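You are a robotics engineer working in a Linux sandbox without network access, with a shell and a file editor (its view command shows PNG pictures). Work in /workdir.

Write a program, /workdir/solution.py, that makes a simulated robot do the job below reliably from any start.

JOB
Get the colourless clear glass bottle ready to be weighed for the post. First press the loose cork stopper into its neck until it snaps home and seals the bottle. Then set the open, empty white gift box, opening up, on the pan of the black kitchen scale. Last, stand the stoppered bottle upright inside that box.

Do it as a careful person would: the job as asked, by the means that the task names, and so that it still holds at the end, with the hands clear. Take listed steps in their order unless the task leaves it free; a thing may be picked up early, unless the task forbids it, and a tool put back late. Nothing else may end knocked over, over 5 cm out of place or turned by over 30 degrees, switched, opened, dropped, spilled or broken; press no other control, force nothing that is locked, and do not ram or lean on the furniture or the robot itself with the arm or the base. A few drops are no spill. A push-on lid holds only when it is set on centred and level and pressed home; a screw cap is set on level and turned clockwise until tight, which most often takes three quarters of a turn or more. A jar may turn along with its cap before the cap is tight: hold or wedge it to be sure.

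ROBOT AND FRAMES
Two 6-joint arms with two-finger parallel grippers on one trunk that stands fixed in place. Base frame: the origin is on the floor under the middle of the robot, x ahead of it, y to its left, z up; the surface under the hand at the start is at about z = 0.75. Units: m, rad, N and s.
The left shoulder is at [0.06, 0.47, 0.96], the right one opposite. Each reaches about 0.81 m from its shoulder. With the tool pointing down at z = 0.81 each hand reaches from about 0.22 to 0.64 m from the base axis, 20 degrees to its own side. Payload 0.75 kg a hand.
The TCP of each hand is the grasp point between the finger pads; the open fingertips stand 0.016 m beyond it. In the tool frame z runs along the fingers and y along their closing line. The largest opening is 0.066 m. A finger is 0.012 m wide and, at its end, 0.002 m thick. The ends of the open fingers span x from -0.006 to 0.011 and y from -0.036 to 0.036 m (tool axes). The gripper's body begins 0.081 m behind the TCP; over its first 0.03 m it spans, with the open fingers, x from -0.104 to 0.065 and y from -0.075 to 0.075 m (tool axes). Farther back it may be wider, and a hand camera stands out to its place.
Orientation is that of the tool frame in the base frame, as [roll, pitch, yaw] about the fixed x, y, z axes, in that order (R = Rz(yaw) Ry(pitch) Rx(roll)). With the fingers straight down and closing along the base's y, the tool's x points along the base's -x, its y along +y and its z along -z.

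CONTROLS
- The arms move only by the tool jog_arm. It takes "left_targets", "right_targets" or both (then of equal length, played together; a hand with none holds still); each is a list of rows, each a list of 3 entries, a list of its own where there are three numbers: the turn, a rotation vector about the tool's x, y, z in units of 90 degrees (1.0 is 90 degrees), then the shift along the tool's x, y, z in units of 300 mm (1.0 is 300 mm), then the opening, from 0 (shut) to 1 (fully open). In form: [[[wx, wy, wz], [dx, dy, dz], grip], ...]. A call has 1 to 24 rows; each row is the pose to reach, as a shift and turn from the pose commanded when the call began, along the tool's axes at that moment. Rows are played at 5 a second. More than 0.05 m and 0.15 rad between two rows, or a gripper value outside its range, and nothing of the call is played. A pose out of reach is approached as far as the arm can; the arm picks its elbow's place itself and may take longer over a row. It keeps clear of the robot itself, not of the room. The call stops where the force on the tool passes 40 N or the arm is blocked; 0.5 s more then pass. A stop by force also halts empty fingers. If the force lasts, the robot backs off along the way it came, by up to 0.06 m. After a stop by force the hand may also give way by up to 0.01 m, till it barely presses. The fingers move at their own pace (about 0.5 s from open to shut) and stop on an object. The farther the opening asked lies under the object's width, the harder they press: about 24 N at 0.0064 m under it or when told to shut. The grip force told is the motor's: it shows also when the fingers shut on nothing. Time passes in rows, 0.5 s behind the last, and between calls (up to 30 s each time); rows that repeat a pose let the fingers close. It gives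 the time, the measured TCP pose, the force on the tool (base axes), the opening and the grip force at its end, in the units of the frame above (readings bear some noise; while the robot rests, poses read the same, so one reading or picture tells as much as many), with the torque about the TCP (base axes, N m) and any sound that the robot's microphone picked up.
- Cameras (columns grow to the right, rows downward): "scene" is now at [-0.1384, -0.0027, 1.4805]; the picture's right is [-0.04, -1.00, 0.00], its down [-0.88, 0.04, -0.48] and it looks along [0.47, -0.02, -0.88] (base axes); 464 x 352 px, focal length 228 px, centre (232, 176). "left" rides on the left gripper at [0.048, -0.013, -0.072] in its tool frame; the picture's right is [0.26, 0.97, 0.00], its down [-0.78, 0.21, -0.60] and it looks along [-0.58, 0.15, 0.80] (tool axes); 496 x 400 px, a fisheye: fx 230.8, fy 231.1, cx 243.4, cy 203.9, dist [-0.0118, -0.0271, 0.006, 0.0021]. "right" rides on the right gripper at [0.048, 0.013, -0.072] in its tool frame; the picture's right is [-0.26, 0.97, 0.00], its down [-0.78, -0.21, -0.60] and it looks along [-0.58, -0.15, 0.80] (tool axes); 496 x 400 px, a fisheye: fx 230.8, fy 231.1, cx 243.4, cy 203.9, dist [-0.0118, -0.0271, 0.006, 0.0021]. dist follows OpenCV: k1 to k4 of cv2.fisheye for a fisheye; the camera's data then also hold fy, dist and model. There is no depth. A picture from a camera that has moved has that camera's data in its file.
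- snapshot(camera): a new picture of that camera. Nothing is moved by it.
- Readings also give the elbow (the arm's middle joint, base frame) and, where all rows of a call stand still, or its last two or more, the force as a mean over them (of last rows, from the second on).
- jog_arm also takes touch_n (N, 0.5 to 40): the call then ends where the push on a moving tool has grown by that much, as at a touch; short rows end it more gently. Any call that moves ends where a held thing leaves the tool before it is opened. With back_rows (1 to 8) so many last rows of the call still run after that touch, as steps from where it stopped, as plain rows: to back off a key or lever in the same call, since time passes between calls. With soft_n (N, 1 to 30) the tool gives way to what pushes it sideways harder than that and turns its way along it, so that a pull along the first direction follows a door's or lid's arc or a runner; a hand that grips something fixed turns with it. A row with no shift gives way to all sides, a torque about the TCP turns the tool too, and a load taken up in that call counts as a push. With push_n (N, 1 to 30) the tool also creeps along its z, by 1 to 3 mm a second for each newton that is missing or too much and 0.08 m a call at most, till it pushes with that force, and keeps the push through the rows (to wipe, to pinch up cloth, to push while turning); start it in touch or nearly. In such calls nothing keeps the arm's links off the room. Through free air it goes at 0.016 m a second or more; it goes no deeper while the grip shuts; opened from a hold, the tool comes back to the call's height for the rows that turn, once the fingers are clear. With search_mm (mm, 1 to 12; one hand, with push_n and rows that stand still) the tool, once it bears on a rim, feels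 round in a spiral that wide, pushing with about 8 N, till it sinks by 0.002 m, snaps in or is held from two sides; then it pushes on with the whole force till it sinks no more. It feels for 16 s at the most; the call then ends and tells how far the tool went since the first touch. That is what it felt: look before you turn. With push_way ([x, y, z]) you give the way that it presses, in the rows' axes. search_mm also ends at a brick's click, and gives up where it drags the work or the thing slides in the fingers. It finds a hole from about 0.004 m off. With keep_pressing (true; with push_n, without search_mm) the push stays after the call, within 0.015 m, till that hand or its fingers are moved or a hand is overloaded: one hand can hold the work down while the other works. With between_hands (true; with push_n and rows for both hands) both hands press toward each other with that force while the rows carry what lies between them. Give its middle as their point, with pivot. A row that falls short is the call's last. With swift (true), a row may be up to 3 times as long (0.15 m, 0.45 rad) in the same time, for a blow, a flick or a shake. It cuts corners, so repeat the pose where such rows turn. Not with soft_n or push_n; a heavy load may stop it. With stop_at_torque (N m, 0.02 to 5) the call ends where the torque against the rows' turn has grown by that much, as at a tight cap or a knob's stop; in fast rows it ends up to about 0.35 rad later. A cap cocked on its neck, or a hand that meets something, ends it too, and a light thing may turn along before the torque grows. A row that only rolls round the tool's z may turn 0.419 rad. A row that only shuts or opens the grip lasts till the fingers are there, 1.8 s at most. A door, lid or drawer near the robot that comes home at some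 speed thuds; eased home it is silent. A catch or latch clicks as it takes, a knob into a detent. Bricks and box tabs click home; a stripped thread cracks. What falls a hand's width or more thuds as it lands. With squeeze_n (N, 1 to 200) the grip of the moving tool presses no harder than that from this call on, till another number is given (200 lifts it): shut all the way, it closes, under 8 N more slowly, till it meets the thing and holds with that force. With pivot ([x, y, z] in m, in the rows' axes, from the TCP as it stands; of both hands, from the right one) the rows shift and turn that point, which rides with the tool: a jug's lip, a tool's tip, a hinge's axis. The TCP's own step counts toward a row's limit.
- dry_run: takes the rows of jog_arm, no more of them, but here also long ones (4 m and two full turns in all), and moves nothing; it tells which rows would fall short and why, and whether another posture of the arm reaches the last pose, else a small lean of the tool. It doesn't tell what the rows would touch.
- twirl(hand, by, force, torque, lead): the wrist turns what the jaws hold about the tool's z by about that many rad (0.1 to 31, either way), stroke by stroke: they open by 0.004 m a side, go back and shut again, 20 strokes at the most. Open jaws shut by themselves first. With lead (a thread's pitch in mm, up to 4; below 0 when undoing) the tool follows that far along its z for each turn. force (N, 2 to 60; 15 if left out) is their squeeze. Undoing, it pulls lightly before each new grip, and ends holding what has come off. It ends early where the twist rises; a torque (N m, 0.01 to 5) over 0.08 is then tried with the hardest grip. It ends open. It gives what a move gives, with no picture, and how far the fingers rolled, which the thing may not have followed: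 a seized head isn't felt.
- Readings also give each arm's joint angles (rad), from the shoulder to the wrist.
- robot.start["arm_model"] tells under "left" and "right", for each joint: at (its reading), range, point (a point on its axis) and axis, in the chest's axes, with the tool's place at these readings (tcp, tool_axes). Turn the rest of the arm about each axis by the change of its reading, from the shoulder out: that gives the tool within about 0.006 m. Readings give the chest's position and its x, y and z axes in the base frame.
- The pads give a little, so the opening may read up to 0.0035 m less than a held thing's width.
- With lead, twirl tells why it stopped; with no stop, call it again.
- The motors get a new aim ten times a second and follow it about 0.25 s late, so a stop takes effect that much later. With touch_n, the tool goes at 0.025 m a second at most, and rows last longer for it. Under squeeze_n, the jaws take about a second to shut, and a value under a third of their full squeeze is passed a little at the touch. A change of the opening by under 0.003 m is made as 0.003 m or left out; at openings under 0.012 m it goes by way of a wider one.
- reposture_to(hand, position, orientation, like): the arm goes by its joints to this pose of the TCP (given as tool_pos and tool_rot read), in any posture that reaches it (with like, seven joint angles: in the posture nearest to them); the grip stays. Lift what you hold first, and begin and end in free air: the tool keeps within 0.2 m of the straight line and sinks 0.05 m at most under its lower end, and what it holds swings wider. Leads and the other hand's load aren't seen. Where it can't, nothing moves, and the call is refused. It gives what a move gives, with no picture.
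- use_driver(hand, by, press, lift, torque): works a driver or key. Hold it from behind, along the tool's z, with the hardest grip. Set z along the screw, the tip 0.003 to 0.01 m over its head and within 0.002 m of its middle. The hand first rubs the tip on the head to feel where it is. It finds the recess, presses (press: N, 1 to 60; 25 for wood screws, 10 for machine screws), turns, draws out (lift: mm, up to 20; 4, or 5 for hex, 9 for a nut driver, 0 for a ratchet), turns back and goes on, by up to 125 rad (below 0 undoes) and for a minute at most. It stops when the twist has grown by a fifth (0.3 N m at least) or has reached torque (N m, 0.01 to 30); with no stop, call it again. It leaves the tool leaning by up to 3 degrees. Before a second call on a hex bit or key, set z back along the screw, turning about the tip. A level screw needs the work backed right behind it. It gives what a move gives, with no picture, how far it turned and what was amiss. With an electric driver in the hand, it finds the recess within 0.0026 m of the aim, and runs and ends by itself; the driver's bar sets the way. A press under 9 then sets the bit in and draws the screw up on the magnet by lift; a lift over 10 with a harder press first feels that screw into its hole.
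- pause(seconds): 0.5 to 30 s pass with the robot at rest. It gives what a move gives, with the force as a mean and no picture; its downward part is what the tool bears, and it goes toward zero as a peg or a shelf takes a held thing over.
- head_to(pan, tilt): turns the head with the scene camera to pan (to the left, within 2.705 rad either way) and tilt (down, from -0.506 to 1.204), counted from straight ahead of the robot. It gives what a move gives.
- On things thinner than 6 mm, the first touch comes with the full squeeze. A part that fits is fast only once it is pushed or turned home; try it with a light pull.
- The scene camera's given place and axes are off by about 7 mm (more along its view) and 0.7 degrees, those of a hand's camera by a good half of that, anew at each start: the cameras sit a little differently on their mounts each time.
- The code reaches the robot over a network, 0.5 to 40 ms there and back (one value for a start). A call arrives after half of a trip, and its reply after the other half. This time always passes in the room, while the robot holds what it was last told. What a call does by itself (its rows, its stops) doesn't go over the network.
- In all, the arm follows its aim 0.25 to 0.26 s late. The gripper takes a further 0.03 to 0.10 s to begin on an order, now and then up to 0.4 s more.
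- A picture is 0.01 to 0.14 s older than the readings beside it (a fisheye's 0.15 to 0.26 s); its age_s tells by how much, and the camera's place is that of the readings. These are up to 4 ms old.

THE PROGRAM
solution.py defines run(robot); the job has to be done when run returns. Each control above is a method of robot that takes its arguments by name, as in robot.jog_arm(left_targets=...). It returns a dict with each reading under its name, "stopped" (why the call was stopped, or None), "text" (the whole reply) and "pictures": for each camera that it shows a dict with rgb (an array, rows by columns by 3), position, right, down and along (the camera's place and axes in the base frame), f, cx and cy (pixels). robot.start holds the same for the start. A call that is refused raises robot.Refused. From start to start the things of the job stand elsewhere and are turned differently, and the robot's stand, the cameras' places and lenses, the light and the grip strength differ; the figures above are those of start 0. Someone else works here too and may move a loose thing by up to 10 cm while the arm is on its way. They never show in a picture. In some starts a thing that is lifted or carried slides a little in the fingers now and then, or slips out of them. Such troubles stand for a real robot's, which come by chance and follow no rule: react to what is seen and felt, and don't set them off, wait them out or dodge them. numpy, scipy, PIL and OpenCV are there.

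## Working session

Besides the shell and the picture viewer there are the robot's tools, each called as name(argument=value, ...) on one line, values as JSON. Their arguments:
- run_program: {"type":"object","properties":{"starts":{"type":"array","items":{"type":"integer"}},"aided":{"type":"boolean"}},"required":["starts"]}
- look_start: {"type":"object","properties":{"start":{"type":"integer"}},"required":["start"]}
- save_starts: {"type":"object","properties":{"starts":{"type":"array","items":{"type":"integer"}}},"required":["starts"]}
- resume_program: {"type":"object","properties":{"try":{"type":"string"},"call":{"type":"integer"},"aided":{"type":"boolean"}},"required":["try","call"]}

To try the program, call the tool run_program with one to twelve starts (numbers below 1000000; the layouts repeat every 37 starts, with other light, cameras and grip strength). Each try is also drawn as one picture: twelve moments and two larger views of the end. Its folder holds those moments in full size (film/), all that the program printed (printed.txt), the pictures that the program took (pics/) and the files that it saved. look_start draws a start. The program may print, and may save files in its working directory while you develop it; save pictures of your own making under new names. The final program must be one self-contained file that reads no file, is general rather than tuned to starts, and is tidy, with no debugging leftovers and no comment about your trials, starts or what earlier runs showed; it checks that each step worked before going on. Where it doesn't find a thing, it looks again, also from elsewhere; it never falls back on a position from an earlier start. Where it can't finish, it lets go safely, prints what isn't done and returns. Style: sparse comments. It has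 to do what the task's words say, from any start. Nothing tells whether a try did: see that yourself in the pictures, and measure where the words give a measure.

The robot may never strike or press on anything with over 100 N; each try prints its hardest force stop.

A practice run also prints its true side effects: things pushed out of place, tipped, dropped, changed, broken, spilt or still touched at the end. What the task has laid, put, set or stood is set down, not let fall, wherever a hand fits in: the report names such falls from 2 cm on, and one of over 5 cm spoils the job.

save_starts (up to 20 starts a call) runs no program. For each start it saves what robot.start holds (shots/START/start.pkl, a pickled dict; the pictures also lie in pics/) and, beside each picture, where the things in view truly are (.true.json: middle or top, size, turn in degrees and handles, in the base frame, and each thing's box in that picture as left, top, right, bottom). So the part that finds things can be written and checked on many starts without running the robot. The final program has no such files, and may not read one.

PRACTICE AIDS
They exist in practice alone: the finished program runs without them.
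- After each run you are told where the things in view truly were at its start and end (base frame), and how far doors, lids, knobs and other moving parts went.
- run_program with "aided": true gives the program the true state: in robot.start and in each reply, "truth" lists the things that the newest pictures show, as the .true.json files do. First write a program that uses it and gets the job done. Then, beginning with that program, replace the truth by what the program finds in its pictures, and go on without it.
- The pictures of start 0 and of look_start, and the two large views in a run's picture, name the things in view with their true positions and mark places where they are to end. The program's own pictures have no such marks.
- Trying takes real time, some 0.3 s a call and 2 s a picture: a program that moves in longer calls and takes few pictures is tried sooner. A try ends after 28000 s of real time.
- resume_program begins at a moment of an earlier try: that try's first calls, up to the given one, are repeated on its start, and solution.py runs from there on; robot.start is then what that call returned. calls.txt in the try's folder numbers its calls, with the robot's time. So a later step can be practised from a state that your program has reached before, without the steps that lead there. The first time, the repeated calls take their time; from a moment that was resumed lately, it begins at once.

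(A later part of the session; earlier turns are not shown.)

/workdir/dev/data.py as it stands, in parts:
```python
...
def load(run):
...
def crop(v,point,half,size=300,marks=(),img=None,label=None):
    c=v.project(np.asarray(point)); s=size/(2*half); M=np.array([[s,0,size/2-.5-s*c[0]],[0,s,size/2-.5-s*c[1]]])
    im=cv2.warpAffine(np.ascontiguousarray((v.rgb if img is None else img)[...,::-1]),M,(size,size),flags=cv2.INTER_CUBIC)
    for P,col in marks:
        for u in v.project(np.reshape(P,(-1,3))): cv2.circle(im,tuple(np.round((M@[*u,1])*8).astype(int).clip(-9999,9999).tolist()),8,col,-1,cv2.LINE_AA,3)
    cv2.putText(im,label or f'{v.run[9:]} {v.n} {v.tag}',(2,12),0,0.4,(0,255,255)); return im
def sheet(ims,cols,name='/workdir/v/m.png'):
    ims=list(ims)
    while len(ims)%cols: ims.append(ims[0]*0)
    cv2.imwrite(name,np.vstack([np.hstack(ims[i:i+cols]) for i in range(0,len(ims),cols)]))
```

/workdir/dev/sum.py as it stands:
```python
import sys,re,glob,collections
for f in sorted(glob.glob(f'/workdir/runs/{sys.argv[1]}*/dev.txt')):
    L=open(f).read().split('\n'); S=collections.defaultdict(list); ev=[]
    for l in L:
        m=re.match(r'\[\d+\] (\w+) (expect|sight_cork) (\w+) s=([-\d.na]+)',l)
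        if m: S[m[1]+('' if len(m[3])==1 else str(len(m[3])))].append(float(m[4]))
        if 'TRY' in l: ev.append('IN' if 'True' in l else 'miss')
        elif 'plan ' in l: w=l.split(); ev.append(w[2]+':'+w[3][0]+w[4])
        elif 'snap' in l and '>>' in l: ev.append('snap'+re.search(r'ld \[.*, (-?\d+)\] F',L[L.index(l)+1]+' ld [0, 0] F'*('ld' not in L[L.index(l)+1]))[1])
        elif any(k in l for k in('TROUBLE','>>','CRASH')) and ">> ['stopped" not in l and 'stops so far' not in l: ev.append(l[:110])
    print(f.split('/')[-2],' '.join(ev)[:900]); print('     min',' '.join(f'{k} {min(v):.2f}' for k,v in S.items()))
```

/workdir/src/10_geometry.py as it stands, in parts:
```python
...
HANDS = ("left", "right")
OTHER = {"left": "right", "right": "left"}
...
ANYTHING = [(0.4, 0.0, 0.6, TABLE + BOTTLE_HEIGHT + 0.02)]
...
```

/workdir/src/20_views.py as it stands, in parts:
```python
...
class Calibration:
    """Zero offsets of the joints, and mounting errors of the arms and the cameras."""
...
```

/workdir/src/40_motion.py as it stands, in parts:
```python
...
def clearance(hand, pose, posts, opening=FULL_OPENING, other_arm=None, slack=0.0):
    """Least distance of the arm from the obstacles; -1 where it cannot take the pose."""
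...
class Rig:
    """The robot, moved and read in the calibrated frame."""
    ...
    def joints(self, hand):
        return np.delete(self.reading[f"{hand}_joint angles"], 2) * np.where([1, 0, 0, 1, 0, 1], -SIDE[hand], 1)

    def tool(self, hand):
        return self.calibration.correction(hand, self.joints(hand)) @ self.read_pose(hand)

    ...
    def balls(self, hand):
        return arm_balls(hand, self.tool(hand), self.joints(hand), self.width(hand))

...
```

run_program(starts=[11,18,20,23,24,26,27,28,30,31,32,33], aided=true)

```text
start 11: the program ran to its end; ended at 87 s after 15 calls; force stops 0; side effects: none; picture: runs/017_start11/film.png
truly, at the start (base frame, m): clear gift bottle middle [0.437, 0.136, 0.888], turned 171.0 degrees; gift box middle [0.505, 0.03, 0.776], turned -170.0 degrees; kitchen scale pan top [0.418, -0.13, 0.768], turned -90.0 degrees; gift box top [0.505, 0.03, 0.754], turned -170.0 degrees; clear gift bottle stopper middle [0.37, 0.17, 0.764], turned -90.0 degrees; kitchen scale tare button middle [0.314, -0.185, 0.769], slid to -0.0 (shut 0.0, open 0.002); kitchen scale middle [0.4, -0.13, 0.759], turned -90.0 degrees
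truly, at the end (base frame, m): clear gift bottle middle [0.437, 0.136, 0.888], turned 171.0 degrees; gift box middle [0.505, 0.03, 0.776], turned -170.0 degrees; kitchen scale pan top [0.418, -0.13, 0.768], turned -90.0 degrees; gift box top [0.505, 0.03, 0.754], turned -170.0 degrees; kitchen scale tare button middle [0.314, -0.185, 0.769], slid to -0.0 (shut 0.0, open 0.002); kitchen scale middle [0.4, -0.13, 0.759], turned -90.0 degrees; clear gift bottle stopper middle [0.37, 0.17, 0.764], turned -90.0 degrees; sponge middle [0.65, 0.35, 0.766]
truly, parts that move: kitchen scale tare button slides from 0 (shut) to 2 (open) mm: -0 at the start, -0 to -0 on the way, -0 at the end
Looking again: there is no clear way for the right arm.
Looking again: there is no clear way for the right arm.
Looking again: there is no clear way for the right arm.
Looking again: there is no clear way for the right arm.
Looking again: there is no clear way for the right arm.
Looking again: there is no clear way for the right arm.
Looking again: there is no clear way for the right arm.
Looking again: there is no clear way for the right arm.
Looking again: there is no clear way for the right arm.
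Looking again: there is no clear way for the right arm.
Looking again: there is no clear way for the right arm.
Looking again: there is no clear way for the right arm.
Not done: the cork is not pressed home; the box is not on the pan; the bottle was not seen standing in the box.

start 18: the program ran to its end; ended at 310 s after 187 calls; force stops 0; side effects: none; picture: runs/017_start18/film.png
truly, at the start (base frame, m): clear gift bottle middle [0.325, -0.037, 0.888], turned 86.0 degrees; gift box middle [0.474, 0.081, 0.776], turned 106.0 degrees; kitchen scale pan top [0.368, -0.18, 0.768], turned -90.0 degrees; gift box top [0.474, 0.081, 0.754], turned 106.0 degrees; clear gift bottle stopper middle [0.32, 0.12, 0.764], turned -90.0 degrees; kitchen scale tare button middle [0.264, -0.235, 0.769], slid to -0.0 (shut 0.0, open 0.002); kitchen scale middle [0.35, -0.18, 0.759], turned -90.0 degrees
truly, at the end (base frame, m): clear gift bottle middle [0.325, -0.037, 0.888], turned 86.0 degrees; gift box middle [0.474, 0.081, 0.776], turned 106.0 degrees; kitchen scale pan top [0.368, -0.18, 0.768], turned -90.0 degrees; gift box top [0.474, 0.081, 0.754], turned 106.0 degrees; clear gift bottle stopper middle [0.327, -0.041, 1.036], turned -144.0 degrees; kitchen scale middle [0.35, -0.18, 0.759], turned -90.0 degrees; kitchen scale tare button middle [0.264, -0.235, 0.769], slid to -0.0 (shut 0.0, open 0.002); silver rhinestone strip middle [0.552, -0.42, 0.751], its own corners [[0.446, -0.383, 0.751], [0.442, -0.398, 0.751], [0.661, -0.449, 0.751], [0.665, -0.434, 0.751]], 100% lying open; paint dish middle [0.62, 0.02, 0.767], turned -90.0 degrees; dial middle [0.61, 0.155, 0.798], turned to 0.0 degrees (shut 0.0, open 355.0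)
truly, parts that move: kitchen scale tare button slides from 0 (shut) to 2 (open) mm: -0 at the start, -0 to -0 on the way, -0 at the end; dial turns from 0 (shut) to 355 (open) degrees: 0 at the start, 0 to 0 on the way, 0 at the end
Looking again: there is no clear way for the left arm.
Looking again: there is no clear way for the left arm.
Looking again: there is no clear way for the left arm.
Looking again: there is no clear way for the left arm.
Looking again: there is no clear way for the left arm.
Looking again: there is no clear way for the left arm.
Looking again: there is no clear way for the left arm.
Looking again: there is no clear way for the left arm.
Looking again: there is no clear way for the left arm.
Looking again: there is no clear way for the left arm.
Looking again: there is no clear way for the left arm.
Looking again: there is no clear way for the left arm.
Not done: the cork is not pressed home; the box is not on the pan; the bottle was not seen standing in the box.

start 20: the program ran to its end; ended at 85 s after 15 calls; force stops 0; side effects: none; picture: runs/017_start20/film.png
truly, at the start (base frame, m): clear gift bottle middle [0.244, 0.057, 0.888], turned -148.0 degrees; gift box middle [0.514, 0.074, 0.776], turned 3.0 degrees; kitchen scale pan top [0.368, -0.13, 0.768], turned -90.0 degrees; gift box top [0.514, 0.074, 0.754], turned 3.0 degrees; clear gift bottle stopper middle [0.32, 0.17, 0.764], turned -90.0 degrees; kitchen scale middle [0.35, -0.13, 0.759], turned -90.0 degrees; kitchen scale tare button middle [0.264, -0.185, 0.769], slid to -0.0 (shut 0.0, open 0.002)
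truly, at the end (base frame, m): clear gift bottle middle [0.244, 0.057, 0.888], turned -148.0 degrees; gift box middle [0.514, 0.074, 0.776], turned 3.0 degrees; kitchen scale pan top [0.368, -0.13, 0.768], turned -90.0 degrees; gift box top [0.514, 0.074, 0.754], turned 3.0 degrees; kitchen scale middle [0.35, -0.13, 0.759], turned -90.0 degrees; kitchen scale tare button middle [0.264, -0.185, 0.769], slid to -0.0 (shut 0.0, open 0.002); sponge middle [0.6, 0.35, 0.766]; clear gift bottle stopper middle [0.32, 0.17, 0.764], turned -90.0 degrees; dial middle [0.61, 0.205, 0.798], turned to 0.0 degrees (shut 0.0, open 355.0)
truly, parts that move: kitchen scale tare button slides from 0 (shut) to 2 (open) mm: -0 at the start, -0 to -0 on the way, -0 at the end; dial turns from 0 (shut) to 355 (open) degrees: 0 at the start, 0 to 0 on the way, 0 at the end
Looking again: there is no clear way for the right arm.
Looking again: there is no clear way for the right arm.
Looking again: there is no clear way for the right arm.
Looking again: there is no clear way for the right arm.
Looking again: there is no clear way for the right arm.
Looking again: there is no clear way for the right arm.
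Looking again: there is no clear way for the right arm.
Looking again: there is no clear way for the right arm.
Looking again: there is no clear way for the right arm.
Looking again: there is no clear way for the right arm.
Looking again: there is no clear way for the right arm.
Looking again: there is no clear way for the right arm.
Not done: the cork is not pressed home; the box is not on the pan; the bottle was not seen standing in the box.

start 23: the program ran to its end; ended at 382 s after 292 calls; force stops 1, the hardest at 40 N; side effects: none; picture: runs/017_start23/film.png
truly, at the start (base frame, m): clear gift bottle middle [0.269, 0.146, 0.888], turned 71.0 degrees; gift box middle [0.5, 0.168, 0.776], turned -180.0 degrees; kitchen scale pan top [0.418, -0.08, 0.768], turned -90.0 degrees; gift box top [0.5, 0.168, 0.754], turned -180.0 degrees; clear gift bottle stopper middle [0.37, 0.22, 0.764], turned -90.0 degrees
truly, at the end (base frame, m): clear gift bottle middle [0.418, -0.088, 0.91], turned 81.0 degrees; gift box middle [0.418, -0.086, 0.794], turned -180.0 degrees; kitchen scale pan top [0.418, -0.08, 0.768], turned -90.0 degrees; gift box top [0.418, -0.086, 0.772], turned -180.0 degrees; clear gift bottle stopper middle [0.418, -0.088, 1.047], turned -62.0 degrees; dial middle [0.66, 0.255, 0.798], turned to 0.0 degrees (shut 0.0, open 355.0); kitchen scale tare button middle [0.314, -0.135, 0.769], slid to -0.0 (shut 0.0, open 0.002); silver rhinestone strip middle [0.602, -0.32, 0.751], its own corners [[0.496, -0.283, 0.751], [0.492, -0.298, 0.751], [0.711, -0.349, 0.751], [0.715, -0.334, 0.751]], 100% lying open; sponge middle [0.65, 0.4, 0.766]
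truly, parts that move: dial turns from 0 (shut) to 355 (open) degrees: 0 at the start, 0 to 0 on the way, 0 at the end; kitchen scale tare button slides from 0 (shut) to 2 (open) mm: -0 at the start, -0 to -0 on the way, -0 at the end
Looking again: the bottle is not where it was.
Done: the corked bottle stands in the box on the scale.

start 24: the program ran to its end; ended at 329 s after 305 calls; force stops 1, the hardest at 40 N; side effects: none; picture: runs/017_start24/film.png
truly, at the start (base frame, m): clear gift bottle middle [0.348, 0.072, 0.888], turned 91.0 degrees; gift box middle [0.501, 0.108, 0.776], turned -108.0 degrees; kitchen scale pan top [0.368, -0.08, 0.768], turned -90.0 degrees; kitchen scale tare button middle [0.264, -0.135, 0.769], slid to -0.0 (shut 0.0, open 0.002); kitchen scale middle [0.35, -0.08, 0.759], turned -90.0 degrees; clear gift bottle stopper middle [0.32, 0.22, 0.764], turned -90.0 degrees
truly, at the end (base frame, m): clear gift bottle middle [0.364, -0.091, 0.91], turned 91.0 degrees; gift box middle [0.369, -0.081, 0.794], turned -90.0 degrees; clear gift bottle stopper middle [0.364, -0.091, 1.047], turned -52.0 degrees; silver rhinestone strip middle [0.552, -0.32, 0.751], its own corners [[0.446, -0.283, 0.751], [0.442, -0.298, 0.751], [0.661, -0.349, 0.751], [0.665, -0.334, 0.751]], 100% lying open; dial middle [0.61, 0.255, 0.798], turned to 0.0 degrees (shut 0.0, open 355.0); sponge middle [0.6, 0.4, 0.766]; kitchen timer middle [0.61, 0.255, 0.767], turned -80.0 degrees; kitchen scale tare button middle [0.264, -0.135, 0.769], slid to -0.0 (shut 0.0, open 0.002)
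truly, parts that move: kitchen scale tare button slides from 0 (shut) to 2 (open) mm: -0 at the start, -0 to -0 on the way, -0 at the end; dial turns from 0 (shut) to 355 (open) degrees: 0 at the start, 0 to 0 on the way, 0 at the end
Done: the corked bottle stands in the box on the scale.

start 26: the program ran to its end; ended at 647 s after 498 calls; force stops 0; side effects: none; picture: runs/017_start26/film.png
truly, at the start (base frame, m): clear gift bottle middle [0.355, 0.07, 0.888], turned -48.0 degrees; gift box middle [0.536, 0.194, 0.776], turned -106.0 degrees; kitchen scale pan top [0.418, -0.08, 0.768], turned -90.0 degrees; gift box top [0.536, 0.194, 0.754], turned -106.0 degrees; clear gift bottle stopper middle [0.37, 0.22, 0.764], turned -90.0 degrees
truly, at the end (base frame, m): clear gift bottle middle [0.427, -0.069, 0.91], turned -79.0 degrees; gift box middle [0.421, -0.073, 0.794], turned 180.0 degrees; kitchen scale pan top [0.418, -0.08, 0.768], turned -90.0 degrees; gift box top [0.421, -0.073, 0.772], turned 180.0 degrees; clear gift bottle stopper middle [0.427, -0.069, 1.047], turned -97.0 degrees; kitchen scale tare button middle [0.314, -0.135, 0.769], slid to -0.0 (shut 0.0, open 0.002); silver rhinestone strip middle [0.602, -0.32, 0.751], its own corners [[0.496, -0.283, 0.751], [0.492, -0.298, 0.751], [0.711, -0.349, 0.751], [0.715, -0.334, 0.751]], 100% lying open; dial middle [0.66, 0.255, 0.798], turned to 0.0 degrees (shut 0.0, open 355.0); sponge middle [0.65, 0.4, 0.766]
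truly, parts that move: dial turns from 0 (shut) to 355 (open) degrees: 0 at the start, 0 to 0 on the way, 0 at the end; kitchen scale tare button slides from 0 (shut) to 2 (open) mm: -0 at the start, -0 to -0 on the way, -0 at the end
Looking again: stopped in row 7 (right hand): the held thing left the tool.
Looking again: stopped in row 4 (right hand): the held thing left the tool.
Looking again: the box is not where it was.
Done: the corked bottle stands in the box on the scale.

start 27: the program ran to its end; ended at 358 s after 294 calls; force stops 0; side effects: none; picture: runs/017_start27/film.png
truly, at the start (base frame, m): clear gift bottle middle [0.233, 0.087, 0.888], turned 7.0 degrees; gift box middle [0.412, 0.092, 0.776], turned 155.0 degrees; kitchen scale pan top [0.318, -0.08, 0.768], turned -90.0 degrees; gift box top [0.412, 0.092, 0.754], turned 155.0 degrees; clear gift bottle stopper middle [0.27, 0.22, 0.764], turned -90.0 degrees; dial middle [0.56, 0.255, 0.798], turned to 0.0 degrees (shut 0.0, open 355.0)
truly, at the end (base frame, m): clear gift bottle middle [0.315, -0.075, 0.91], turned 1.0 degrees; gift box middle [0.315, -0.079, 0.794], turned 179.0 degrees; kitchen scale pan top [0.318, -0.08, 0.768], turned -90.0 degrees; gift box top [0.315, -0.079, 0.772], turned 179.0 degrees; clear gift bottle stopper middle [0.315, -0.075, 1.047], turned -17.0 degrees; dial middle [0.56, 0.255, 0.798], turned to 0.0 degrees (shut 0.0, open 355.0); silver rhinestone strip middle [0.502, -0.32, 0.751], its own corners [[0.396, -0.283, 0.751], [0.392, -0.298, 0.751], [0.611, -0.349, 0.751], [0.615, -0.334, 0.751]], 100% lying open; sponge middle [0.55, 0.4, 0.766]; kitchen timer middle [0.56, 0.255, 0.767], turned -80.0 degrees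; gold bottle middle [0.648, -0.222, 0.782], turned -90.0 degrees
truly, parts that move: dial turns from 0 (shut) to 355 (open) degrees: 0 at the start, 0 to 0 on the way, 0 at the end; kitchen scale tare button slides from 0 (shut) to 2 (open) mm: -0 at the start, -0 to -0 on the way, -0 at the end
Looking again: the bottle is not where it was.
Done: the corked bottle stands in the box on the scale.

start 28: the program ran to its end; ended at 276 s after 244 calls; force stops 1, the hardest at 40 N; side effects: none; picture: runs/017_start28/film.png
truly, at the start (base frame, m): clear gift bottle middle [0.314, 0.077, 0.888], turned 96.0 degrees; gift box middle [0.516, 0.04, 0.776], turned 76.0 degrees; kitchen scale pan top [0.418, -0.13, 0.768], turned -90.0 degrees; gift box top [0.516, 0.04, 0.754], turned 76.0 degrees; clear gift bottle stopper middle [0.37, 0.17, 0.764], turned -90.0 degrees; kitchen scale tare button middle [0.314, -0.185, 0.769], slid to -0.0 (shut 0.0, open 0.002); kitchen scale middle [0.4, -0.13, 0.759], turned -90.0 degrees
truly, at the end (base frame, m): clear gift bottle middle [0.423, -0.128, 0.91], turned 89.0 degrees; gift box middle [0.422, -0.131, 0.794], turned 89.0 degrees; kitchen scale pan top [0.418, -0.13, 0.768], turned -90.0 degrees; gift box top [0.422, -0.131, 0.772], turned 89.0 degrees; clear gift bottle stopper middle [0.423, -0.128, 1.047], turned -57.0 degrees; kitchen scale tare button middle [0.314, -0.185, 0.769], slid to -0.0 (shut 0.0, open 0.002); silver rhinestone strip middle [0.602, -0.37, 0.751], its own corners [[0.496, -0.333, 0.751], [0.492, -0.348, 0.751], [0.711, -0.399, 0.751], [0.715, -0.384, 0.751]], 100% lying open; kitchen scale middle [0.4, -0.13, 0.759], turned -90.0 degrees; sponge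 middle [0.65, 0.35, 0.766]
truly, parts that move: kitchen scale tare button slides from 0 (shut) to 2 (open) mm: -0 at the start, -0 to -0 on the way, -0 at the end; dial turns from 0 (shut) to 355 (open) degrees: 0 at the start, 0 to 0 on the way, 0 at the end
Done: the corked bottle stands in the box on the scale.

start 30: the program ran to its end; ended at 280 s after 244 calls; force stops 0; side effects: none; picture: runs/017_start30/film.png
truly, at the start (base frame, m): clear gift bottle middle [0.245, 0.174, 0.888], turned 23.0 degrees; gift box middle [0.476, 0.05, 0.776], turned 78.0 degrees; kitchen scale pan top [0.368, -0.13, 0.768], turned -90.0 degrees; gift box top [0.476, 0.05, 0.754], turned 78.0 degrees; clear gift bottle stopper middle [0.32, 0.17, 0.764], turned -90.0 degrees; kitchen scale tare button middle [0.264, -0.185, 0.769], slid to -0.0 (shut 0.0, open 0.002); kitchen scale middle [0.35, -0.13, 0.759], turned -90.0 degrees
truly, at the end (base frame, m): clear gift bottle middle [0.363, -0.128, 0.91], turned 2.0 degrees; gift box middle [0.363, -0.13, 0.794], turned 90.0 degrees; kitchen scale pan top [0.368, -0.13, 0.768], turned -90.0 degrees; gift box top [0.363, -0.13, 0.772], turned 90.0 degrees; clear gift bottle stopper middle [0.363, -0.128, 1.047], turned 3.0 degrees; silver rhinestone strip middle [0.552, -0.37, 0.751], its own corners [[0.446, -0.333, 0.751], [0.442, -0.348, 0.751], [0.661, -0.399, 0.751], [0.665, -0.384, 0.751]], 100% lying open; kitchen scale tare button middle [0.264, -0.185, 0.769], slid to -0.0 (shut 0.0, open 0.002); sponge middle [0.6, 0.35, 0.766]; dial middle [0.61, 0.205, 0.798], turned to 0.0 degrees (shut 0.0, open 355.0); kitchen scale middle [0.35, -0.13, 0.759], turned -90.0 degrees
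truly, parts that move: kitchen scale tare button slides from 0 (shut) to 2 (open) mm: -0 at the start, -0 to -0 on the way, -0 at the end; dial turns from 0 (shut) to 355 (open) degrees: 0 at the start, 0 to 0 on the way, 0 at the end
Done: the corked bottle stands in the box on the scale.

start 31: the program ran to its end; ended at 283 s after 242 calls; force stops 0; side effects: none; picture: runs/017_start31/film.png
truly, at the start (base frame, m): clear gift bottle middle [0.331, 0.098, 0.888], turned 142.0 degrees; gift box middle [0.478, 0.092, 0.776], turned 59.0 degrees; kitchen scale pan top [0.368, -0.13, 0.768], turned -90.0 degrees; gift box top [0.478, 0.092, 0.754], turned 59.0 degrees; clear gift bottle stopper middle [0.32, 0.17, 0.764], turned -90.0 degrees; kitchen scale middle [0.35, -0.13, 0.759], turned -90.0 degrees; kitchen scale tare button middle [0.264, -0.185, 0.769], slid to -0.0 (shut 0.0, open 0.002)
truly, at the end (base frame, m): clear gift bottle middle [0.365, -0.126, 0.91], turned 87.0 degrees; gift box middle [0.366, -0.13, 0.794], turned 90.0 degrees; kitchen scale pan top [0.368, -0.13, 0.768], turned -90.0 degrees; gift box top [0.366, -0.13, 0.772], turned 90.0 degrees; clear gift bottle stopper middle [0.365, -0.126, 1.047], turned -111.0 degrees; silver rhinestone strip middle [0.552, -0.37, 0.751], its own corners [[0.446, -0.333, 0.751], [0.442, -0.348, 0.751], [0.661, -0.399, 0.751], [0.665, -0.384, 0.751]], 100% lying open; sponge middle [0.6, 0.35, 0.766]; kitchen scale tare button middle [0.264, -0.185, 0.769], slid to -0.0 (shut 0.0, open 0.002); dial middle [0.61, 0.205, 0.798], turned to 0.0 degrees (shut 0.0, open 355.0); kitchen scale middle [0.35, -0.13, 0.759], turned -90.0 degrees
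truly, parts that move: kitchen scale tare button slides from 0 (shut) to 2 (open) mm: -0 at the start, -0 to -0 on the way, -0 at the end; dial turns from 0 (shut) to 355 (open) degrees: 0 at the start, 0 to 0 on the way, 0 at the end
Done: the corked bottle stands in the box on the scale.

start 32: the program ran to its end; ended at 277 s after 246 calls; force stops 0; side effects: none; picture: runs/017_start32/film.png
truly, at the start (base frame, m): clear gift bottle middle [0.299, 0.009, 0.888], turned 179.0 degrees; gift box middle [0.507, -0.01, 0.776], turned -5.0 degrees; kitchen scale pan top [0.368, -0.18, 0.768], turned -90.0 degrees; gift box top [0.507, -0.01, 0.754], turned -5.0 degrees; clear gift bottle stopper middle [0.32, 0.12, 0.764], turned -90.0 degrees; kitchen scale tare button middle [0.264, -0.235, 0.769], slid to -0.0 (shut 0.0, open 0.002); kitchen scale middle [0.35, -0.18, 0.759], turned -90.0 degrees
truly, at the end (base frame, m): clear gift bottle middle [0.366, -0.179, 0.91], turned -178.0 degrees; gift box middle [0.367, -0.178, 0.794], turned 1.0 degrees; kitchen scale pan top [0.368, -0.18, 0.768], turned -90.0 degrees; gift box top [0.367, -0.178, 0.772], turned 1.0 degrees; clear gift bottle stopper middle [0.366, -0.179, 1.047], turned 10.0 degrees; kitchen scale tare button middle [0.264, -0.235, 0.769], slid to -0.0 (shut 0.0, open 0.002); kitchen scale middle [0.35, -0.18, 0.759], turned -90.0 degrees; silver rhinestone strip middle [0.552, -0.42, 0.751], its own corners [[0.446, -0.383, 0.751], [0.442, -0.398, 0.751], [0.661, -0.449, 0.751], [0.665, -0.434, 0.751]], 100% lying open; sponge middle [0.6, 0.3, 0.766]
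truly, parts that move: kitchen scale tare button slides from 0 (shut) to 2 (open) mm: -0 at the start, -0 to -0 on the way, -0 at the end; dial turns from 0 (shut) to 355 (open) degrees: 0 at the start, 0 to 0 on the way, 0 at the end
Done: the corked bottle stands in the box on the scale.

start 33: the program ran to its end; ended at 287 s after 250 calls; force stops 0; side effects: none; picture: runs/017_start33/film.png
truly, at the start (base frame, m): clear gift bottle middle [0.379, 0.057, 0.888], turned 103.0 degrees; gift box middle [0.589, -0.073, 0.776], turned -109.0 degrees; kitchen scale pan top [0.38, -0.14, 0.768], turned -135.0 degrees; gift box top [0.589, -0.073, 0.754], turned -109.0 degrees; kitchen scale tare button middle [0.268, -0.105, 0.769], slid to -0.0 (shut 0.0, open 0.002); kitchen scale middle [0.368, -0.127, 0.759], turned -135.0 degrees
truly, at the end (base frame, m): clear gift bottle middle [0.379, -0.146, 0.91], turned 135.0 degrees; gift box middle [0.381, -0.141, 0.794], turned -134.0 degrees; clear gift bottle stopper middle [0.379, -0.146, 1.047], turned -98.0 degrees; gold bottle middle [0.514, -0.474, 0.782], turned -135.0 degrees; silver rhinestone strip middle [0.341, -0.44, 0.751], its own corners [[0.292, -0.339, 0.751], [0.279, -0.347, 0.751], [0.398, -0.537, 0.751], [0.411, -0.53, 0.751]], 100% lying open; kitchen scale middle [0.368, -0.127, 0.759], turned -135.0 degrees
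truly, parts that move: kitchen scale tare button slides from 0 (shut) to 2 (open) mm: -0 at the start, -0 to -0 on the way, -0 at the end; dial turns from 0 (shut) to 355 (open) degrees: 0 at the start, 0 to 0 on the way, 0 at the end
Done: the corked bottle stands in the box on the scale.
```

```bash
cd /workdir; python3 dev/sum.py 017 | cut -c1-700; cat > dev/t2.py <<'E'
exec(open('dev/data.py').read())
np.set_printoptions(precision=3)
for s in (11,20,18):
    L=pickle.load(open(f'runs/017_start{s}/log.pkl','rb'))
    o=[o for n,k,o in L if 'left_tool_pos' in o][-1]
    rig=Rig.__new__(Rig); rig.reading=o; rig.calibration=Calibration()
    for h in HANDS:
        q=rig.joints(h); P=rig.tool(h)
        print(s,h,P[:3,3],q,'clr',clearance(h,P,ANYTHING,slack=.15),clearance(h,P,ANYTHING,other_arm=rig.balls(OTHER[h]),slack=.15),clearance(h,P,ANYTHING,slack=1))
import json
Q=[]
for f in sorted(glob.glob('shots/*/start.pkl')):
    o=pickle.load(open(f,'rb')); rig.reading=o; Q.append([rig.joints(h) for h in HANDS])
Q=np.array(Q); print(Q.min(0),Q.max(0)); print(np.sort(Q[:,1,2]))
E
python3 dev/t2.py; grep -n -B25 -m1 TROUBLE runs/017_start18/dev.txt | cut -c1-170
```

```text
017_start11 [3] TROUBLE there is no clear way for the right arm [3] TROUBLE there is no clear way for the right arm [4] TROUBLE there is no clear way for the right arm [4] TROUBLE there is no clear way for the right arm [5] TROUBLE there is no clear way for the right arm [5] TROUBLE there is no clear way for the right arm [6] TROUBLE there is no clear way for the right arm [6] TROUBLE there is no clear way for the right arm [7] TROUBLE there is no clear way for the right arm [7] TROUBLE there is no clear way for the right arm [8] TROUBLE there is no clear way for the right arm [8] TROUBLE there is no clear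 way for the right arm [9] TROUBLE there is no clear way for the right arm [9] TROUBLE 
     min 
017_start18 cork:l26 miss miss miss IN press:r15 [174] TROUBLE there is no clear way for the left arm [176] TROUBLE there is no clear way for the left arm [176] TROUBLE there is no clear way for the left arm [177] TROUBLE there is no clear way for the left arm [177] TROUBLE there is no clear way for the left arm [178] TROUBLE there is no clear way for the left arm [178] TROUBLE there is no clear way for the left arm [179] TROUBLE there is no clear way for the left arm [179] TROUBLE there is no clear way for the left arm [180] TROUBLE there is no clear way for the left arm [180] TROUBLE there is no clear way for the left arm [181] TROUBLE there is no clear way for the left arm [181] TROUBLE t
     min cork 0.90 bottle2 0.83 neck 0.84
017_start20 [3] TROUBLE there is no clear way for the right arm [3] TROUBLE there is no clear way for the right arm [4] TROUBLE there is no clear way for the right arm [4] TROUBLE there is no clear way for the right arm [5] TROUBLE there is no clear way for the right arm [5] TROUBLE there is no clear way for the right arm [6] TROUBLE there is no clear way for the right arm [6] TROUBLE there is no clear way for the right arm [7] TROUBLE there is no clear way for the right arm [7] TROUBLE there is no clear way for the right arm [8] TROUBLE there is no clear way for the right arm [8] TROUBLE there is no clear way for the right arm [9] TROUBLE there is no clear way for the right arm [9] TROUBLE 
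     min 
017_start23 cork:l20 IN press:l0 snap0 [130] TROUBLE stopped in row 1 (left hand): the force on the tool passed its limit at 40 N (the readings are f box:l50 bottle:l80 [185] TROUBLE the bottle is not where it was bottle:l80
     min cork 0.83 bottle2 0.69 neck 0.67 corked 0.28 box 1.17 box3 0.85 scale3 0.94 box2 1.05 boxed3 0.56
017_start24 cork:l20 IN press:l10 [130] TROUBLE stopped in row 1 (left hand): the force on the tool passed its limit at 40 N (the readings are f snap-23 relay:l10 box:r40 bottle:r50
     min cork 0.93 bottle2 0.61 neck 0.77 corked 0.42 box 1.37 box3 0.92 scale3 0.84 box2 1.10 boxed3 0.57
017_start26 cork:l20 IN press:l10 snap-21 relay:l10 box:r40 [210] TROUBLE stopped in row 7 (right hand): the held thing left the tool box:r40 [288] TROUBLE stopped in row 4 (right hand): the held thing left the tool box:r40 [344] TROUBLE the box is not where it was box:r50 bottle:r50
     min cork 0.82 bottle2 0.58 neck 0.71 corked 0.77 box 0.13 box3 0.78 scale3 0.73 box2 1.06 boxed3 0.78
017_start27 cork:l20 IN press:l0 snap-19 box:r30 bottle:r50 [183] TROUBLE the bottle is not where it was bottle:r50
     min cork 0.86 bottle2 0.41 neck 0.69 corked 0.36 box 1.24 box3 0.83 scale3 0.74 box2 0.92 boxed3 0.65
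017_start28 cork:l35 IN press:l0 snap0 [127] TROUBLE stopped in row 1 (left hand): the force on the tool passed its limit at 40 N (the readings are f box:r40 bottle:r50
     min cork 0.94 bottle2 0.78 neck 0.75 corked 0.72 box 1.27 box3 0.87 scale3 0.87 box2 1.00 boxed3 0.58
017_start30 cork:l44 IN press:l0 snap-12 box:r30 bottle:r80
     min cork 0.74 bottle2 0.62 neck 0.71 corked 0.72 box 1.01 box3 0.89 scale3 0.93 box2 0.96 boxed3 0.68
017_start31 cork:l47 IN press:l0 snap-20 box:r40 bottle:r60
     min cork 0.81 bottle2 0.59 neck 0.69 corked 0.81 box 1.23 box3 0.86 scale3 0.85 box2 1.08 boxed3 0.58
017_start32 cork:l29 IN press:l15 snap-50 box:r20 bottle:r40
     min cork 0.80 bottle2 0.78 neck 0.74 corked 0.83 box 0.96 box3 0.84 scale3 0.82 box2 1.07 boxed3 0.60
017_start33 cork:l20 IN press:l15 snap-11 box:r30 bottle:r60
     min cork 0.88 bottle2 0.61 neck 0.71 corked 0.73 box 1.08 box3 0.86 scale3 0.76 box2 1.04 boxed3 0.50
11 left [0.398 0.359 1.135] [-0.061 -0.141  1.562 -0.468  1.548  1.213] clr 0.071468093575213 0.071468093575213 0.071468093575213
11 right [ 0.284 -0.056  1.133] [1.073 0.597 0.417 0.    2.138 1.07 ] clr -1.0 -1.0 0.06996100210341494
20 left [0.399 0.36  1.135] [-0.058 -0.141  1.564 -0.469  1.546  1.222] clr 0.07156969356529008 0.07156969356529008 0.07156969356529008
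20 right [ 0.285 -0.055  1.132] [1.073 0.628 0.361 0.002 2.166 1.073] clr -1.0 -1.0 0.06787365362834713
18 left [ 0.321 -0.027  1.077] [-1.105  0.771  0.318  0.047  1.833  0.042] clr -1.0 -1.0 0.012573889886569496
18 right [ 0.4   -0.355  1.13 ] [ 0.058 -0.119  1.559  0.494  1.562 -1.189] clr 0.06584336477847286 0.06584336477847286 0.06584336477847286
[[-1.056 -0.147  0.778 -0.002  1.812 -1.054]
 [-0.002 -0.337  0.298 -0.002  1.871 -0.003]] [[-0.213  0.389  1.489  0.003  1.986 -0.211]
 [ 1.077  0.663  1.585  0.003  2.19   1.075]]
[0.298 0.37  0.37  0.414 0.417 0.482 0.564 0.574 0.585 0.625 0.646 0.658 0.665 0.67  0.679 0.681 0.696 0.747 0.749 0.782 0.794 0.836 0.89  0.953 1.004 1.07  1.08  1.096 1.131 1.583 1.583 1.583 1.583
 1.583 1.585 1.585 1.585 1.585 1.585 1.585]
37-[87] neck sight_neck l s=0.85 [0.3284, -0.0377, 0.7483] d [-0.1, -0.1, 0.2] 0 [0.325, -0.037, 0.888] 0
38-[95] settle l [0.3288, -0.0382, 1.0646] ld [-3, -1, -10] F [-1, 2, 7] 0.0281 
39-[99] sink l [0.3286, -0.0397, 1.0638] ld [-2, -1, -20] F [-8, 17, 2] 0.0281 0.0008
40-[101] collar try_neck l s=0.99 [0.3309, -0.0452, 0.7518] d [2.4, -7.4, 3.7] 0 [0.327, -0.042, 0.889] 2
41-[101] held [13.1, -1.6, 33.1] [21.0, -7.0] tip [-0.2, -4.3, -1.3] mid [0.6, -3.3, 13.0] true [0.0, -1.0, 11.0] 24
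42-[105] TRY False
43-[116] settle l [0.3273, -0.0407, 1.0646] ld [0, -1, -3] F [-11, 24, -12] 0.0281 
44-[121] sink l [0.3283, -0.043, 1.0629] ld [0, -1, -18] F [0, -1, 13] 0.0281 0.0017
45-[123] collar try_neck l s=1.12 [0.3283, -0.0397, 0.7529] d [-0.2, -2.0, 4.8] 0 [0.326, -0.039, 0.889] 1
46-[123] held [7.9, -3.3, 35.3] [5.0, -9.0] tip [3.5, -9.1, 1.8] mid [2.1, -5.5, 15.7] true [3.0, -5.0, 14.0] 22
47-[126] TRY False
48-[139] settle l [0.3279, -0.0379, 1.0655] ld [-2, -1, -2] F [-11, 24, -11] 0.0283 
49-[142] sink l [0.3281, -0.041, 1.0617] ld [-1, -1, -16] F [-3, 6, 6] 0.0283 0.0038
50-[144] collar try_neck l s=1.06 [0.3269, -0.0361, 0.7528] d [-1.6, 1.6, 4.7] 0 [0.325, -0.037, 0.889] 0
51-[144] held [8.0, -0.3, 35.3] [7.0, -2.0] tip [4.2, -1.6, 0.7] mid [1.9, -0.7, 14.9] true [2.0, -1.0, 14.0] 10
52-[147] TRY False
53-[162] settle l [0.3266, -0.0361, 1.0694] ld [0, 0, -3] F [2, -5, 7] 0.0283 
54-[167] sink l [0.3279, -0.041, 1.0546] ld [0, 1, -15] F [7, -14, 18] 0.0283 0.0149
55-[169] collar try_neck l s=1.03 [0.3243, -0.0332, 0.7509] d [-4.2, 4.6, 2.8] 0 [0.323, -0.035, 0.889] 1
56-[169] held [17.7, -1.7, 39.4] [5.0, -2.0] tip [-4.5, 3.7, -13.2] mid [-5.5, 5.7, 1.1] true [0.0, -2.0, 10.0] 32
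57-[169] TRY True
58-[171] grip l [0.3296, -0.0429, 1.0504] ld [-2, 2, 4] F [6, -13, 6] 0.0382 
59-[173] grip l [0.3265, -0.0367, 1.0804] ld [-1, 0, -1] F [-4, 9, -2] 0.0661 
60-[174] == press_cork 230
61-[174] plan press right 15
62:[174] TROUBLE there is no clear way for the left arm
```

```bash
cd /workdir && sed -n 18,38p runs/017_start18/dev.txt | cut -c1-170; cat dev/tr.py; python3 dev/tr.py 017_start18 left 86 175 cork | cut -c1-150
```

```text
[64] cork expect l s=1.15 [0.3226, 0.119, 0.7499] d [0.0, 0.1, 0.2] 0 [0.32, 0.12, 0.764] 0
[64] cork follow lll s=0.98 [0.3224, 0.119, 0.75] d [-0.2, 0.0, 0.1] 0 [0.32, 0.12, 0.764] 0
[66] settle l [0.323, 0.1194, 0.7809] ld [-6, 3, -8] F [2, -2, 5] 0.0661 
[68] cork expect l s=1.11 [0.3226, 0.1191, 0.7498] d [0.2, 0.0, -0.2] 0 [0.32, 0.12, 0.764] 0
[68] cork follow llll s=1.01 [0.3226, 0.119, 0.7498] d [0.1, -0.0, 0.0] 0 [0.32, 0.12, 0.764] 0
[69] grip l [0.3226, 0.1197, 0.7805] ld [-6, 3, -8] F [0, 4, 5] 0.0283 
[72] reach l [0.2897, 0.1226, 0.8573] ld [-3, 1, 7] F [6, -11, -8] 0.0283 
[75] bottle expect sr s=0.88 [0.3289, -0.0376, 0.7514] d [0.6, 0.7, 1.2] 0 [0.325, -0.037, 0.888] 0
[75] == insert_cork 0
[78] neck expect l s=0.84 [0.3283, -0.0372, 0.748] d [0.0, 1.0, -2.2] 0 [0.325, -0.037, 0.888] 0
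[78] neck follow l s=0.85 [0.3283, -0.0374, 0.7478] d [0.0, -0.2, -0.2] 0 [0.325, -0.037, 0.888] 0
[81] neck expect l s=0.84 [0.3281, -0.0377, 0.7484] d [-0.2, -0.3, 0.6] 0 [0.325, -0.037, 0.888] 0
[81] neck follow ll s=0.81 [0.3285, -0.0378, 0.7479] d [0.4, -0.1, -0.4] 0 [0.325, -0.037, 0.888] 0
[84] neck expect l s=0.86 [0.3284, -0.037, 0.7487] d [-0.1, 0.8, 0.8] 0 [0.325, -0.037, 0.888] 0
[84] neck follow lll s=0.81 [0.3284, -0.0376, 0.7481] d [0.1, -0.6, -0.6] 0 [0.325, -0.037, 0.888] 0
[84] held [13.5, -0.4, 30.8] [24.0, -2.0] tip [-0.4, -2.2, 41.9] mid [-0.3, -1.5, 56.3] true [0.0, -2.0, 56.0] 2
[87] neck expect l s=0.84 [0.3285, -0.0376, 0.7481] d [0.0, -0.0, 0.1] 0 [0.325, -0.037, 0.888] 0
[87] neck follow llll s=0.81 [0.3285, -0.0375, 0.748] d [0.0, 0.1, -0.1] 0 [0.325, -0.037, 0.888] 0
[87] held [13.4, -0.6, 30.9] [24.0, -2.0] tip [1.7, -0.2, 23.9] mid [1.7, -0.3, 38.3] true [2.0, -1.0, 38.0] 2
[87] neck sight_neck l s=0.85 [0.3284, -0.0377, 0.7483] d [-0.1, -0.1, 0.2] 0 [0.325, -0.037, 0.888] 0
[95] settle l [0.3288, -0.0382, 1.0646] ld [-3, -1, -10] F [-1, 2, 7] 0.0281 
# truth trace: run hand a b names
exec(open('dev/data.py').read())
r,h,a,b=sys.argv[1:5]; L=pickle.load(open(f'runs/{r}/log.pkl','rb')); cal=Calibration(); cal.__dict__=pickle.load(open(f'runs/{r}/cal.pkl','rb'))
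for i in range(int(a),int(b)+1):
    n,k,o=L[i]
    if n!='jog_arm': continue
    P=make_pose(Rotation.from_euler('xyz',o[h+'_tool_rot']).as_matrix(),o[h+'_tool_pos']); P=cal.correction(h,inverse(h,P))@P; T={t['name']:t for t in o.get('truth',[]) if 'centre' in t}
    print(i,len(k.get(h+'_targets',[])),P[:3,3]*1e3,o[h+'_gripper_width'],*[(np.round(np.array(T[NAMES[x]]['centre'])*1e3).astype(int).tolist(),T[NAMES[x]]['tilt']) for x in sys.argv[5:] if NAMES[x] in T],*[l for l in o['text'].split('\n') if 'heard' in l])
88 2 [ 328.7  -38.9 1066.6] 0.0283 ([326, -39, 1048], 2)
89 4 [ 325.5  -34.3 1086.4] 0.0281 ([324, -36, 1063], 1)
90 4 [ 327.6  -36.7 1069.2] 0.0281 ([326, -37, 1046], 2)
91 4 [ 327.3  -36.4 1064.8] 0.0281 ([325, -37, 1042], 2)
92 4 [ 330.1  -36.9 1064.8] 0.0281 ([328, -37, 1042], 2)
93 4 [ 326.6  -39.1 1064.6] 0.0281 ([325, -39, 1042], 1)
94 4 [ 331.3  -36.  1064.7] 0.0281 ([329, -36, 1042], 1)
95 4 [ 328.8  -38.3 1064.6] 0.0281 ([327, -39, 1042], 1)
96 1 [ 329.1  -39.2 1064.4] 0.0281 ([327, -40, 1042], 1)
97 1 [ 328.2  -39.2 1064.2] 0.0281 ([326, -40, 1041], 3)
98 1 [ 328.2  -39.4 1063.9] 0.0281 ([326, -40, 1041], 5)
99 1 [ 328.6  -39.7 1063.8] 0.0281 ([327, -41, 1041], 6)
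102 1 [ 326.7  -39.2 1059.4] 0.0281 ([326, -41, 1038], 24)
103 1 [ 325.8  -38.6 1059.5] 0.0281 ([325, -41, 1038], 23)
104 1 [ 325.4  -37.9 1062.2] 0.0281 ([324, -40, 1041], 24)
105 1 [ 325.2  -37.4 1065.2] 0.0281 ([324, -40, 1044], 24)
106 3 [ 327.5  -38.8 1067.8] 0.0281 ([328, -39, 1046], 22)
107 4 [ 327.2  -39.9 1070.6] 0.0281 ([327, -40, 1049], 22)
108 4 [ 327.9  -38.9 1066.7] 0.0281 ([328, -39, 1045], 22)
109 4 [ 326.   -40.4 1064.7] 0.0281 ([326, -41, 1043], 21)
110 4 [ 325.5  -38.7 1065.7] 0.0281 ([326, -39, 1044], 21)
111 4 [ 324.8  -40.1 1065.6] 0.0281 ([325, -40, 1044], 21)
112 4 [ 326.9  -38.1 1065.1] 0.0281 ([327, -39, 1044], 21)
113 4 [ 326.5  -38.9 1064.2] 0.0281 ([327, -39, 1043], 22)
114 4 [ 327.5  -39.6 1068.3] 0.0281 ([328, -40, 1047], 22)
115 4 [ 327.2  -38.4 1064.7] 0.0281 ([327, -39, 1043], 21)
116 4 [ 327.3  -40.7 1064.6] 0.0281 ([327, -41, 1043], 21)
117 1 [ 327.1  -41.2 1063.2] 0.0281 ([327, -42, 1042], 21)
118 1 [ 327.7  -42.3 1063.2] 0.0281 ([328, -43, 1042], 22)
119 1 [ 327.7  -42.5 1063. ] 0.0281 ([328, -43, 1042], 22)
120 1 [ 328.3  -43.2 1063. ] 0.0281 ([328, -44, 1042], 22)
121 1 [ 328.3  -43.  1062.9] 0.0281 ([328, -44, 1042], 22)
124 1 [ 326.6  -40.2 1063.9] 0.0281 ([327, -41, 1043], 22)
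125 1 [ 326.1  -38.9 1066.5] 0.0281 ([326, -39, 1045], 22)
126 1 [ 326.1  -39.3 1071. ] 0.0281 ([326, -40, 1049], 22)
127 8 [ 317.6  -12.9 1062.4] 0.0281 ([316, -9, 1042], 10)
128 5 [ 325.5  -34.2 1063.5] 0.0283 ([324, -32, 1042], 12)
129 4 [ 327.7  -38.  1062.8] 0.0283 ([327, -36, 1042], 12)
130 4 [ 328.9  -38.3 1063.7] 0.0283 ([328, -36, 1042], 12)
131 4 [ 323.8  -38.8 1060.8] 0.0283 ([323, -37, 1040], 13)
132 4 [ 325.9  -39.  1070.8] 0.0283 ([325, -37, 1050], 14)
133 4 [ 328.2  -39.1 1062.9] 0.0283 ([327, -37, 1042], 13)
134 4 [ 326.8  -36.  1068. ] 0.0283 ([326, -34, 1047], 13)
135 4 [ 326.1  -38.8 1068.8] 0.0283 ([326, -37, 1048], 14)
136 4 [ 325.4  -39.2 1065.2] 0.0283 ([325, -37, 1044], 13)
137 4 [ 328.1  -37.7 1063. ] 0.0283 ([327, -36, 1042], 13)
138 4 [ 327.   -38.2 1069. ] 0.0283 ([326, -36, 1048], 13)
139 4 [ 327.9  -37.9 1065.5] 0.0283 ([327, -36, 1045], 13)
140 1 [ 327.9  -39.  1062.4] 0.0283 ([327, -37, 1042], 13)
141 1 [ 327.9  -40.5 1061.7] 0.0283 ([327, -38, 1041], 10)
142 1 [ 328.1  -41.  1061.7] 0.0283 ([327, -39, 1041], 10)
145 1 [ 326.7  -39.1 1061.9] 0.0283 ([326, -37, 1041], 10)
146 1 [ 326.4  -38.7 1063.4] 0.0283 ([325, -36, 1043], 10)
147 1 [ 325.8  -38.  1069.8] 0.0283 ([325, -36, 1049], 10)
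148 5 [ 318.2  -20.  1062.6] 0.0283 ([315, -17, 1042], 1)
149 5 [ 330.3  -33.6 1063.4] 0.0283 ([327, -32, 1042], 5)
150 4 [ 325.1  -38.6 1062.4] 0.0283 ([322, -37, 1042], 5)
151 4 [ 328.2  -35.7 1062.7] 0.0283 ([325, -34, 1042], 3)
152 4 [ 324.8  -36.4 1069.1] 0.0283 ([322, -35, 1048], 4)
153 4 [ 328.7  -36.7 1063.3] 0.0283 ([326, -36, 1043], 3)
154 4 [ 327.4  -37.1 1062.1] 0.0283 ([324, -35, 1042], 1)
155 4 [ 325.1  -36.2 1070.5] 0.0283 ([322, -35, 1050], 2)
156 4 [ 328.7  -35.3 1068.4] 0.0283 ([326, -34, 1048], 1)
157 4 [ 326.7  -37.5 1069.1] 0.0283 ([324, -36, 1049], 2)
158 4 [ 326.6  -35.2 1065. ] 0.0283 ([323, -33, 1045], 1)
159 4 [ 328.6  -35.1 1065.9] 0.0283 ([325, -34, 1046], 2)
160 4 [ 328.4  -37.4 1061. ] 0.0283 ([325, -36, 1041], 3)
161 4 [ 325.4  -35.  1067.8] 0.0283 ([322, -33, 1048], 3)
162 4 [ 326.5  -36.1 1069.4] 0.0283 ([323, -34, 1050], 3)
163 1 [ 326.2  -37.1 1065.9] 0.0283 ([323, -35, 1046], 3)
164 1 [ 327.   -38.8 1060.3] 0.0283 ([324, -37, 1041], 9)
165 1 [ 327.7  -40.7 1055. ] 0.0283 ([323, -37, 1037], 32)
166 1 [ 327.8  -40.9 1054.9] 0.0283 ([323, -37, 1037], 32)
167 1 [ 327.9  -41.  1054.6] 0.0283 ([323, -37, 1037], 32)
170 2 [ 329.3  -41.7 1054.3] 0.0283 ([325, -38, 1036], 33)
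171 3 [ 329.5  -42.9 1050.4] 0.0382 ([326, -41, 1036], 33)
172 1 [ 328.   -39.6 1065.3] 0.0382 ([327, -41, 1036], 33)
173 3 [ 326.5  -36.7 1080.4] 0.0661 ([327, -41, 1036], 33)
174 3 [ 323.5  -30.9 1068.2] 0.0661 ([327, -41, 1036], 33)
175 0 [ 323.   -30.6 1068.5] 0.0661 ([327, -41, 1036], 33)
```

```bash
cd /workdir && cat > dev/t2.py <<'E'
exec(open('dev/data.py').read())
V=load('017_start18')
sheet([crop(v,v.hand[:3,3]+.015*v.hand[:3,2],75,300) for v in V if v.camera=='left' and v.n>=84][:6],3)
E
python3 dev/t2.py
```

```text
(no output)
```

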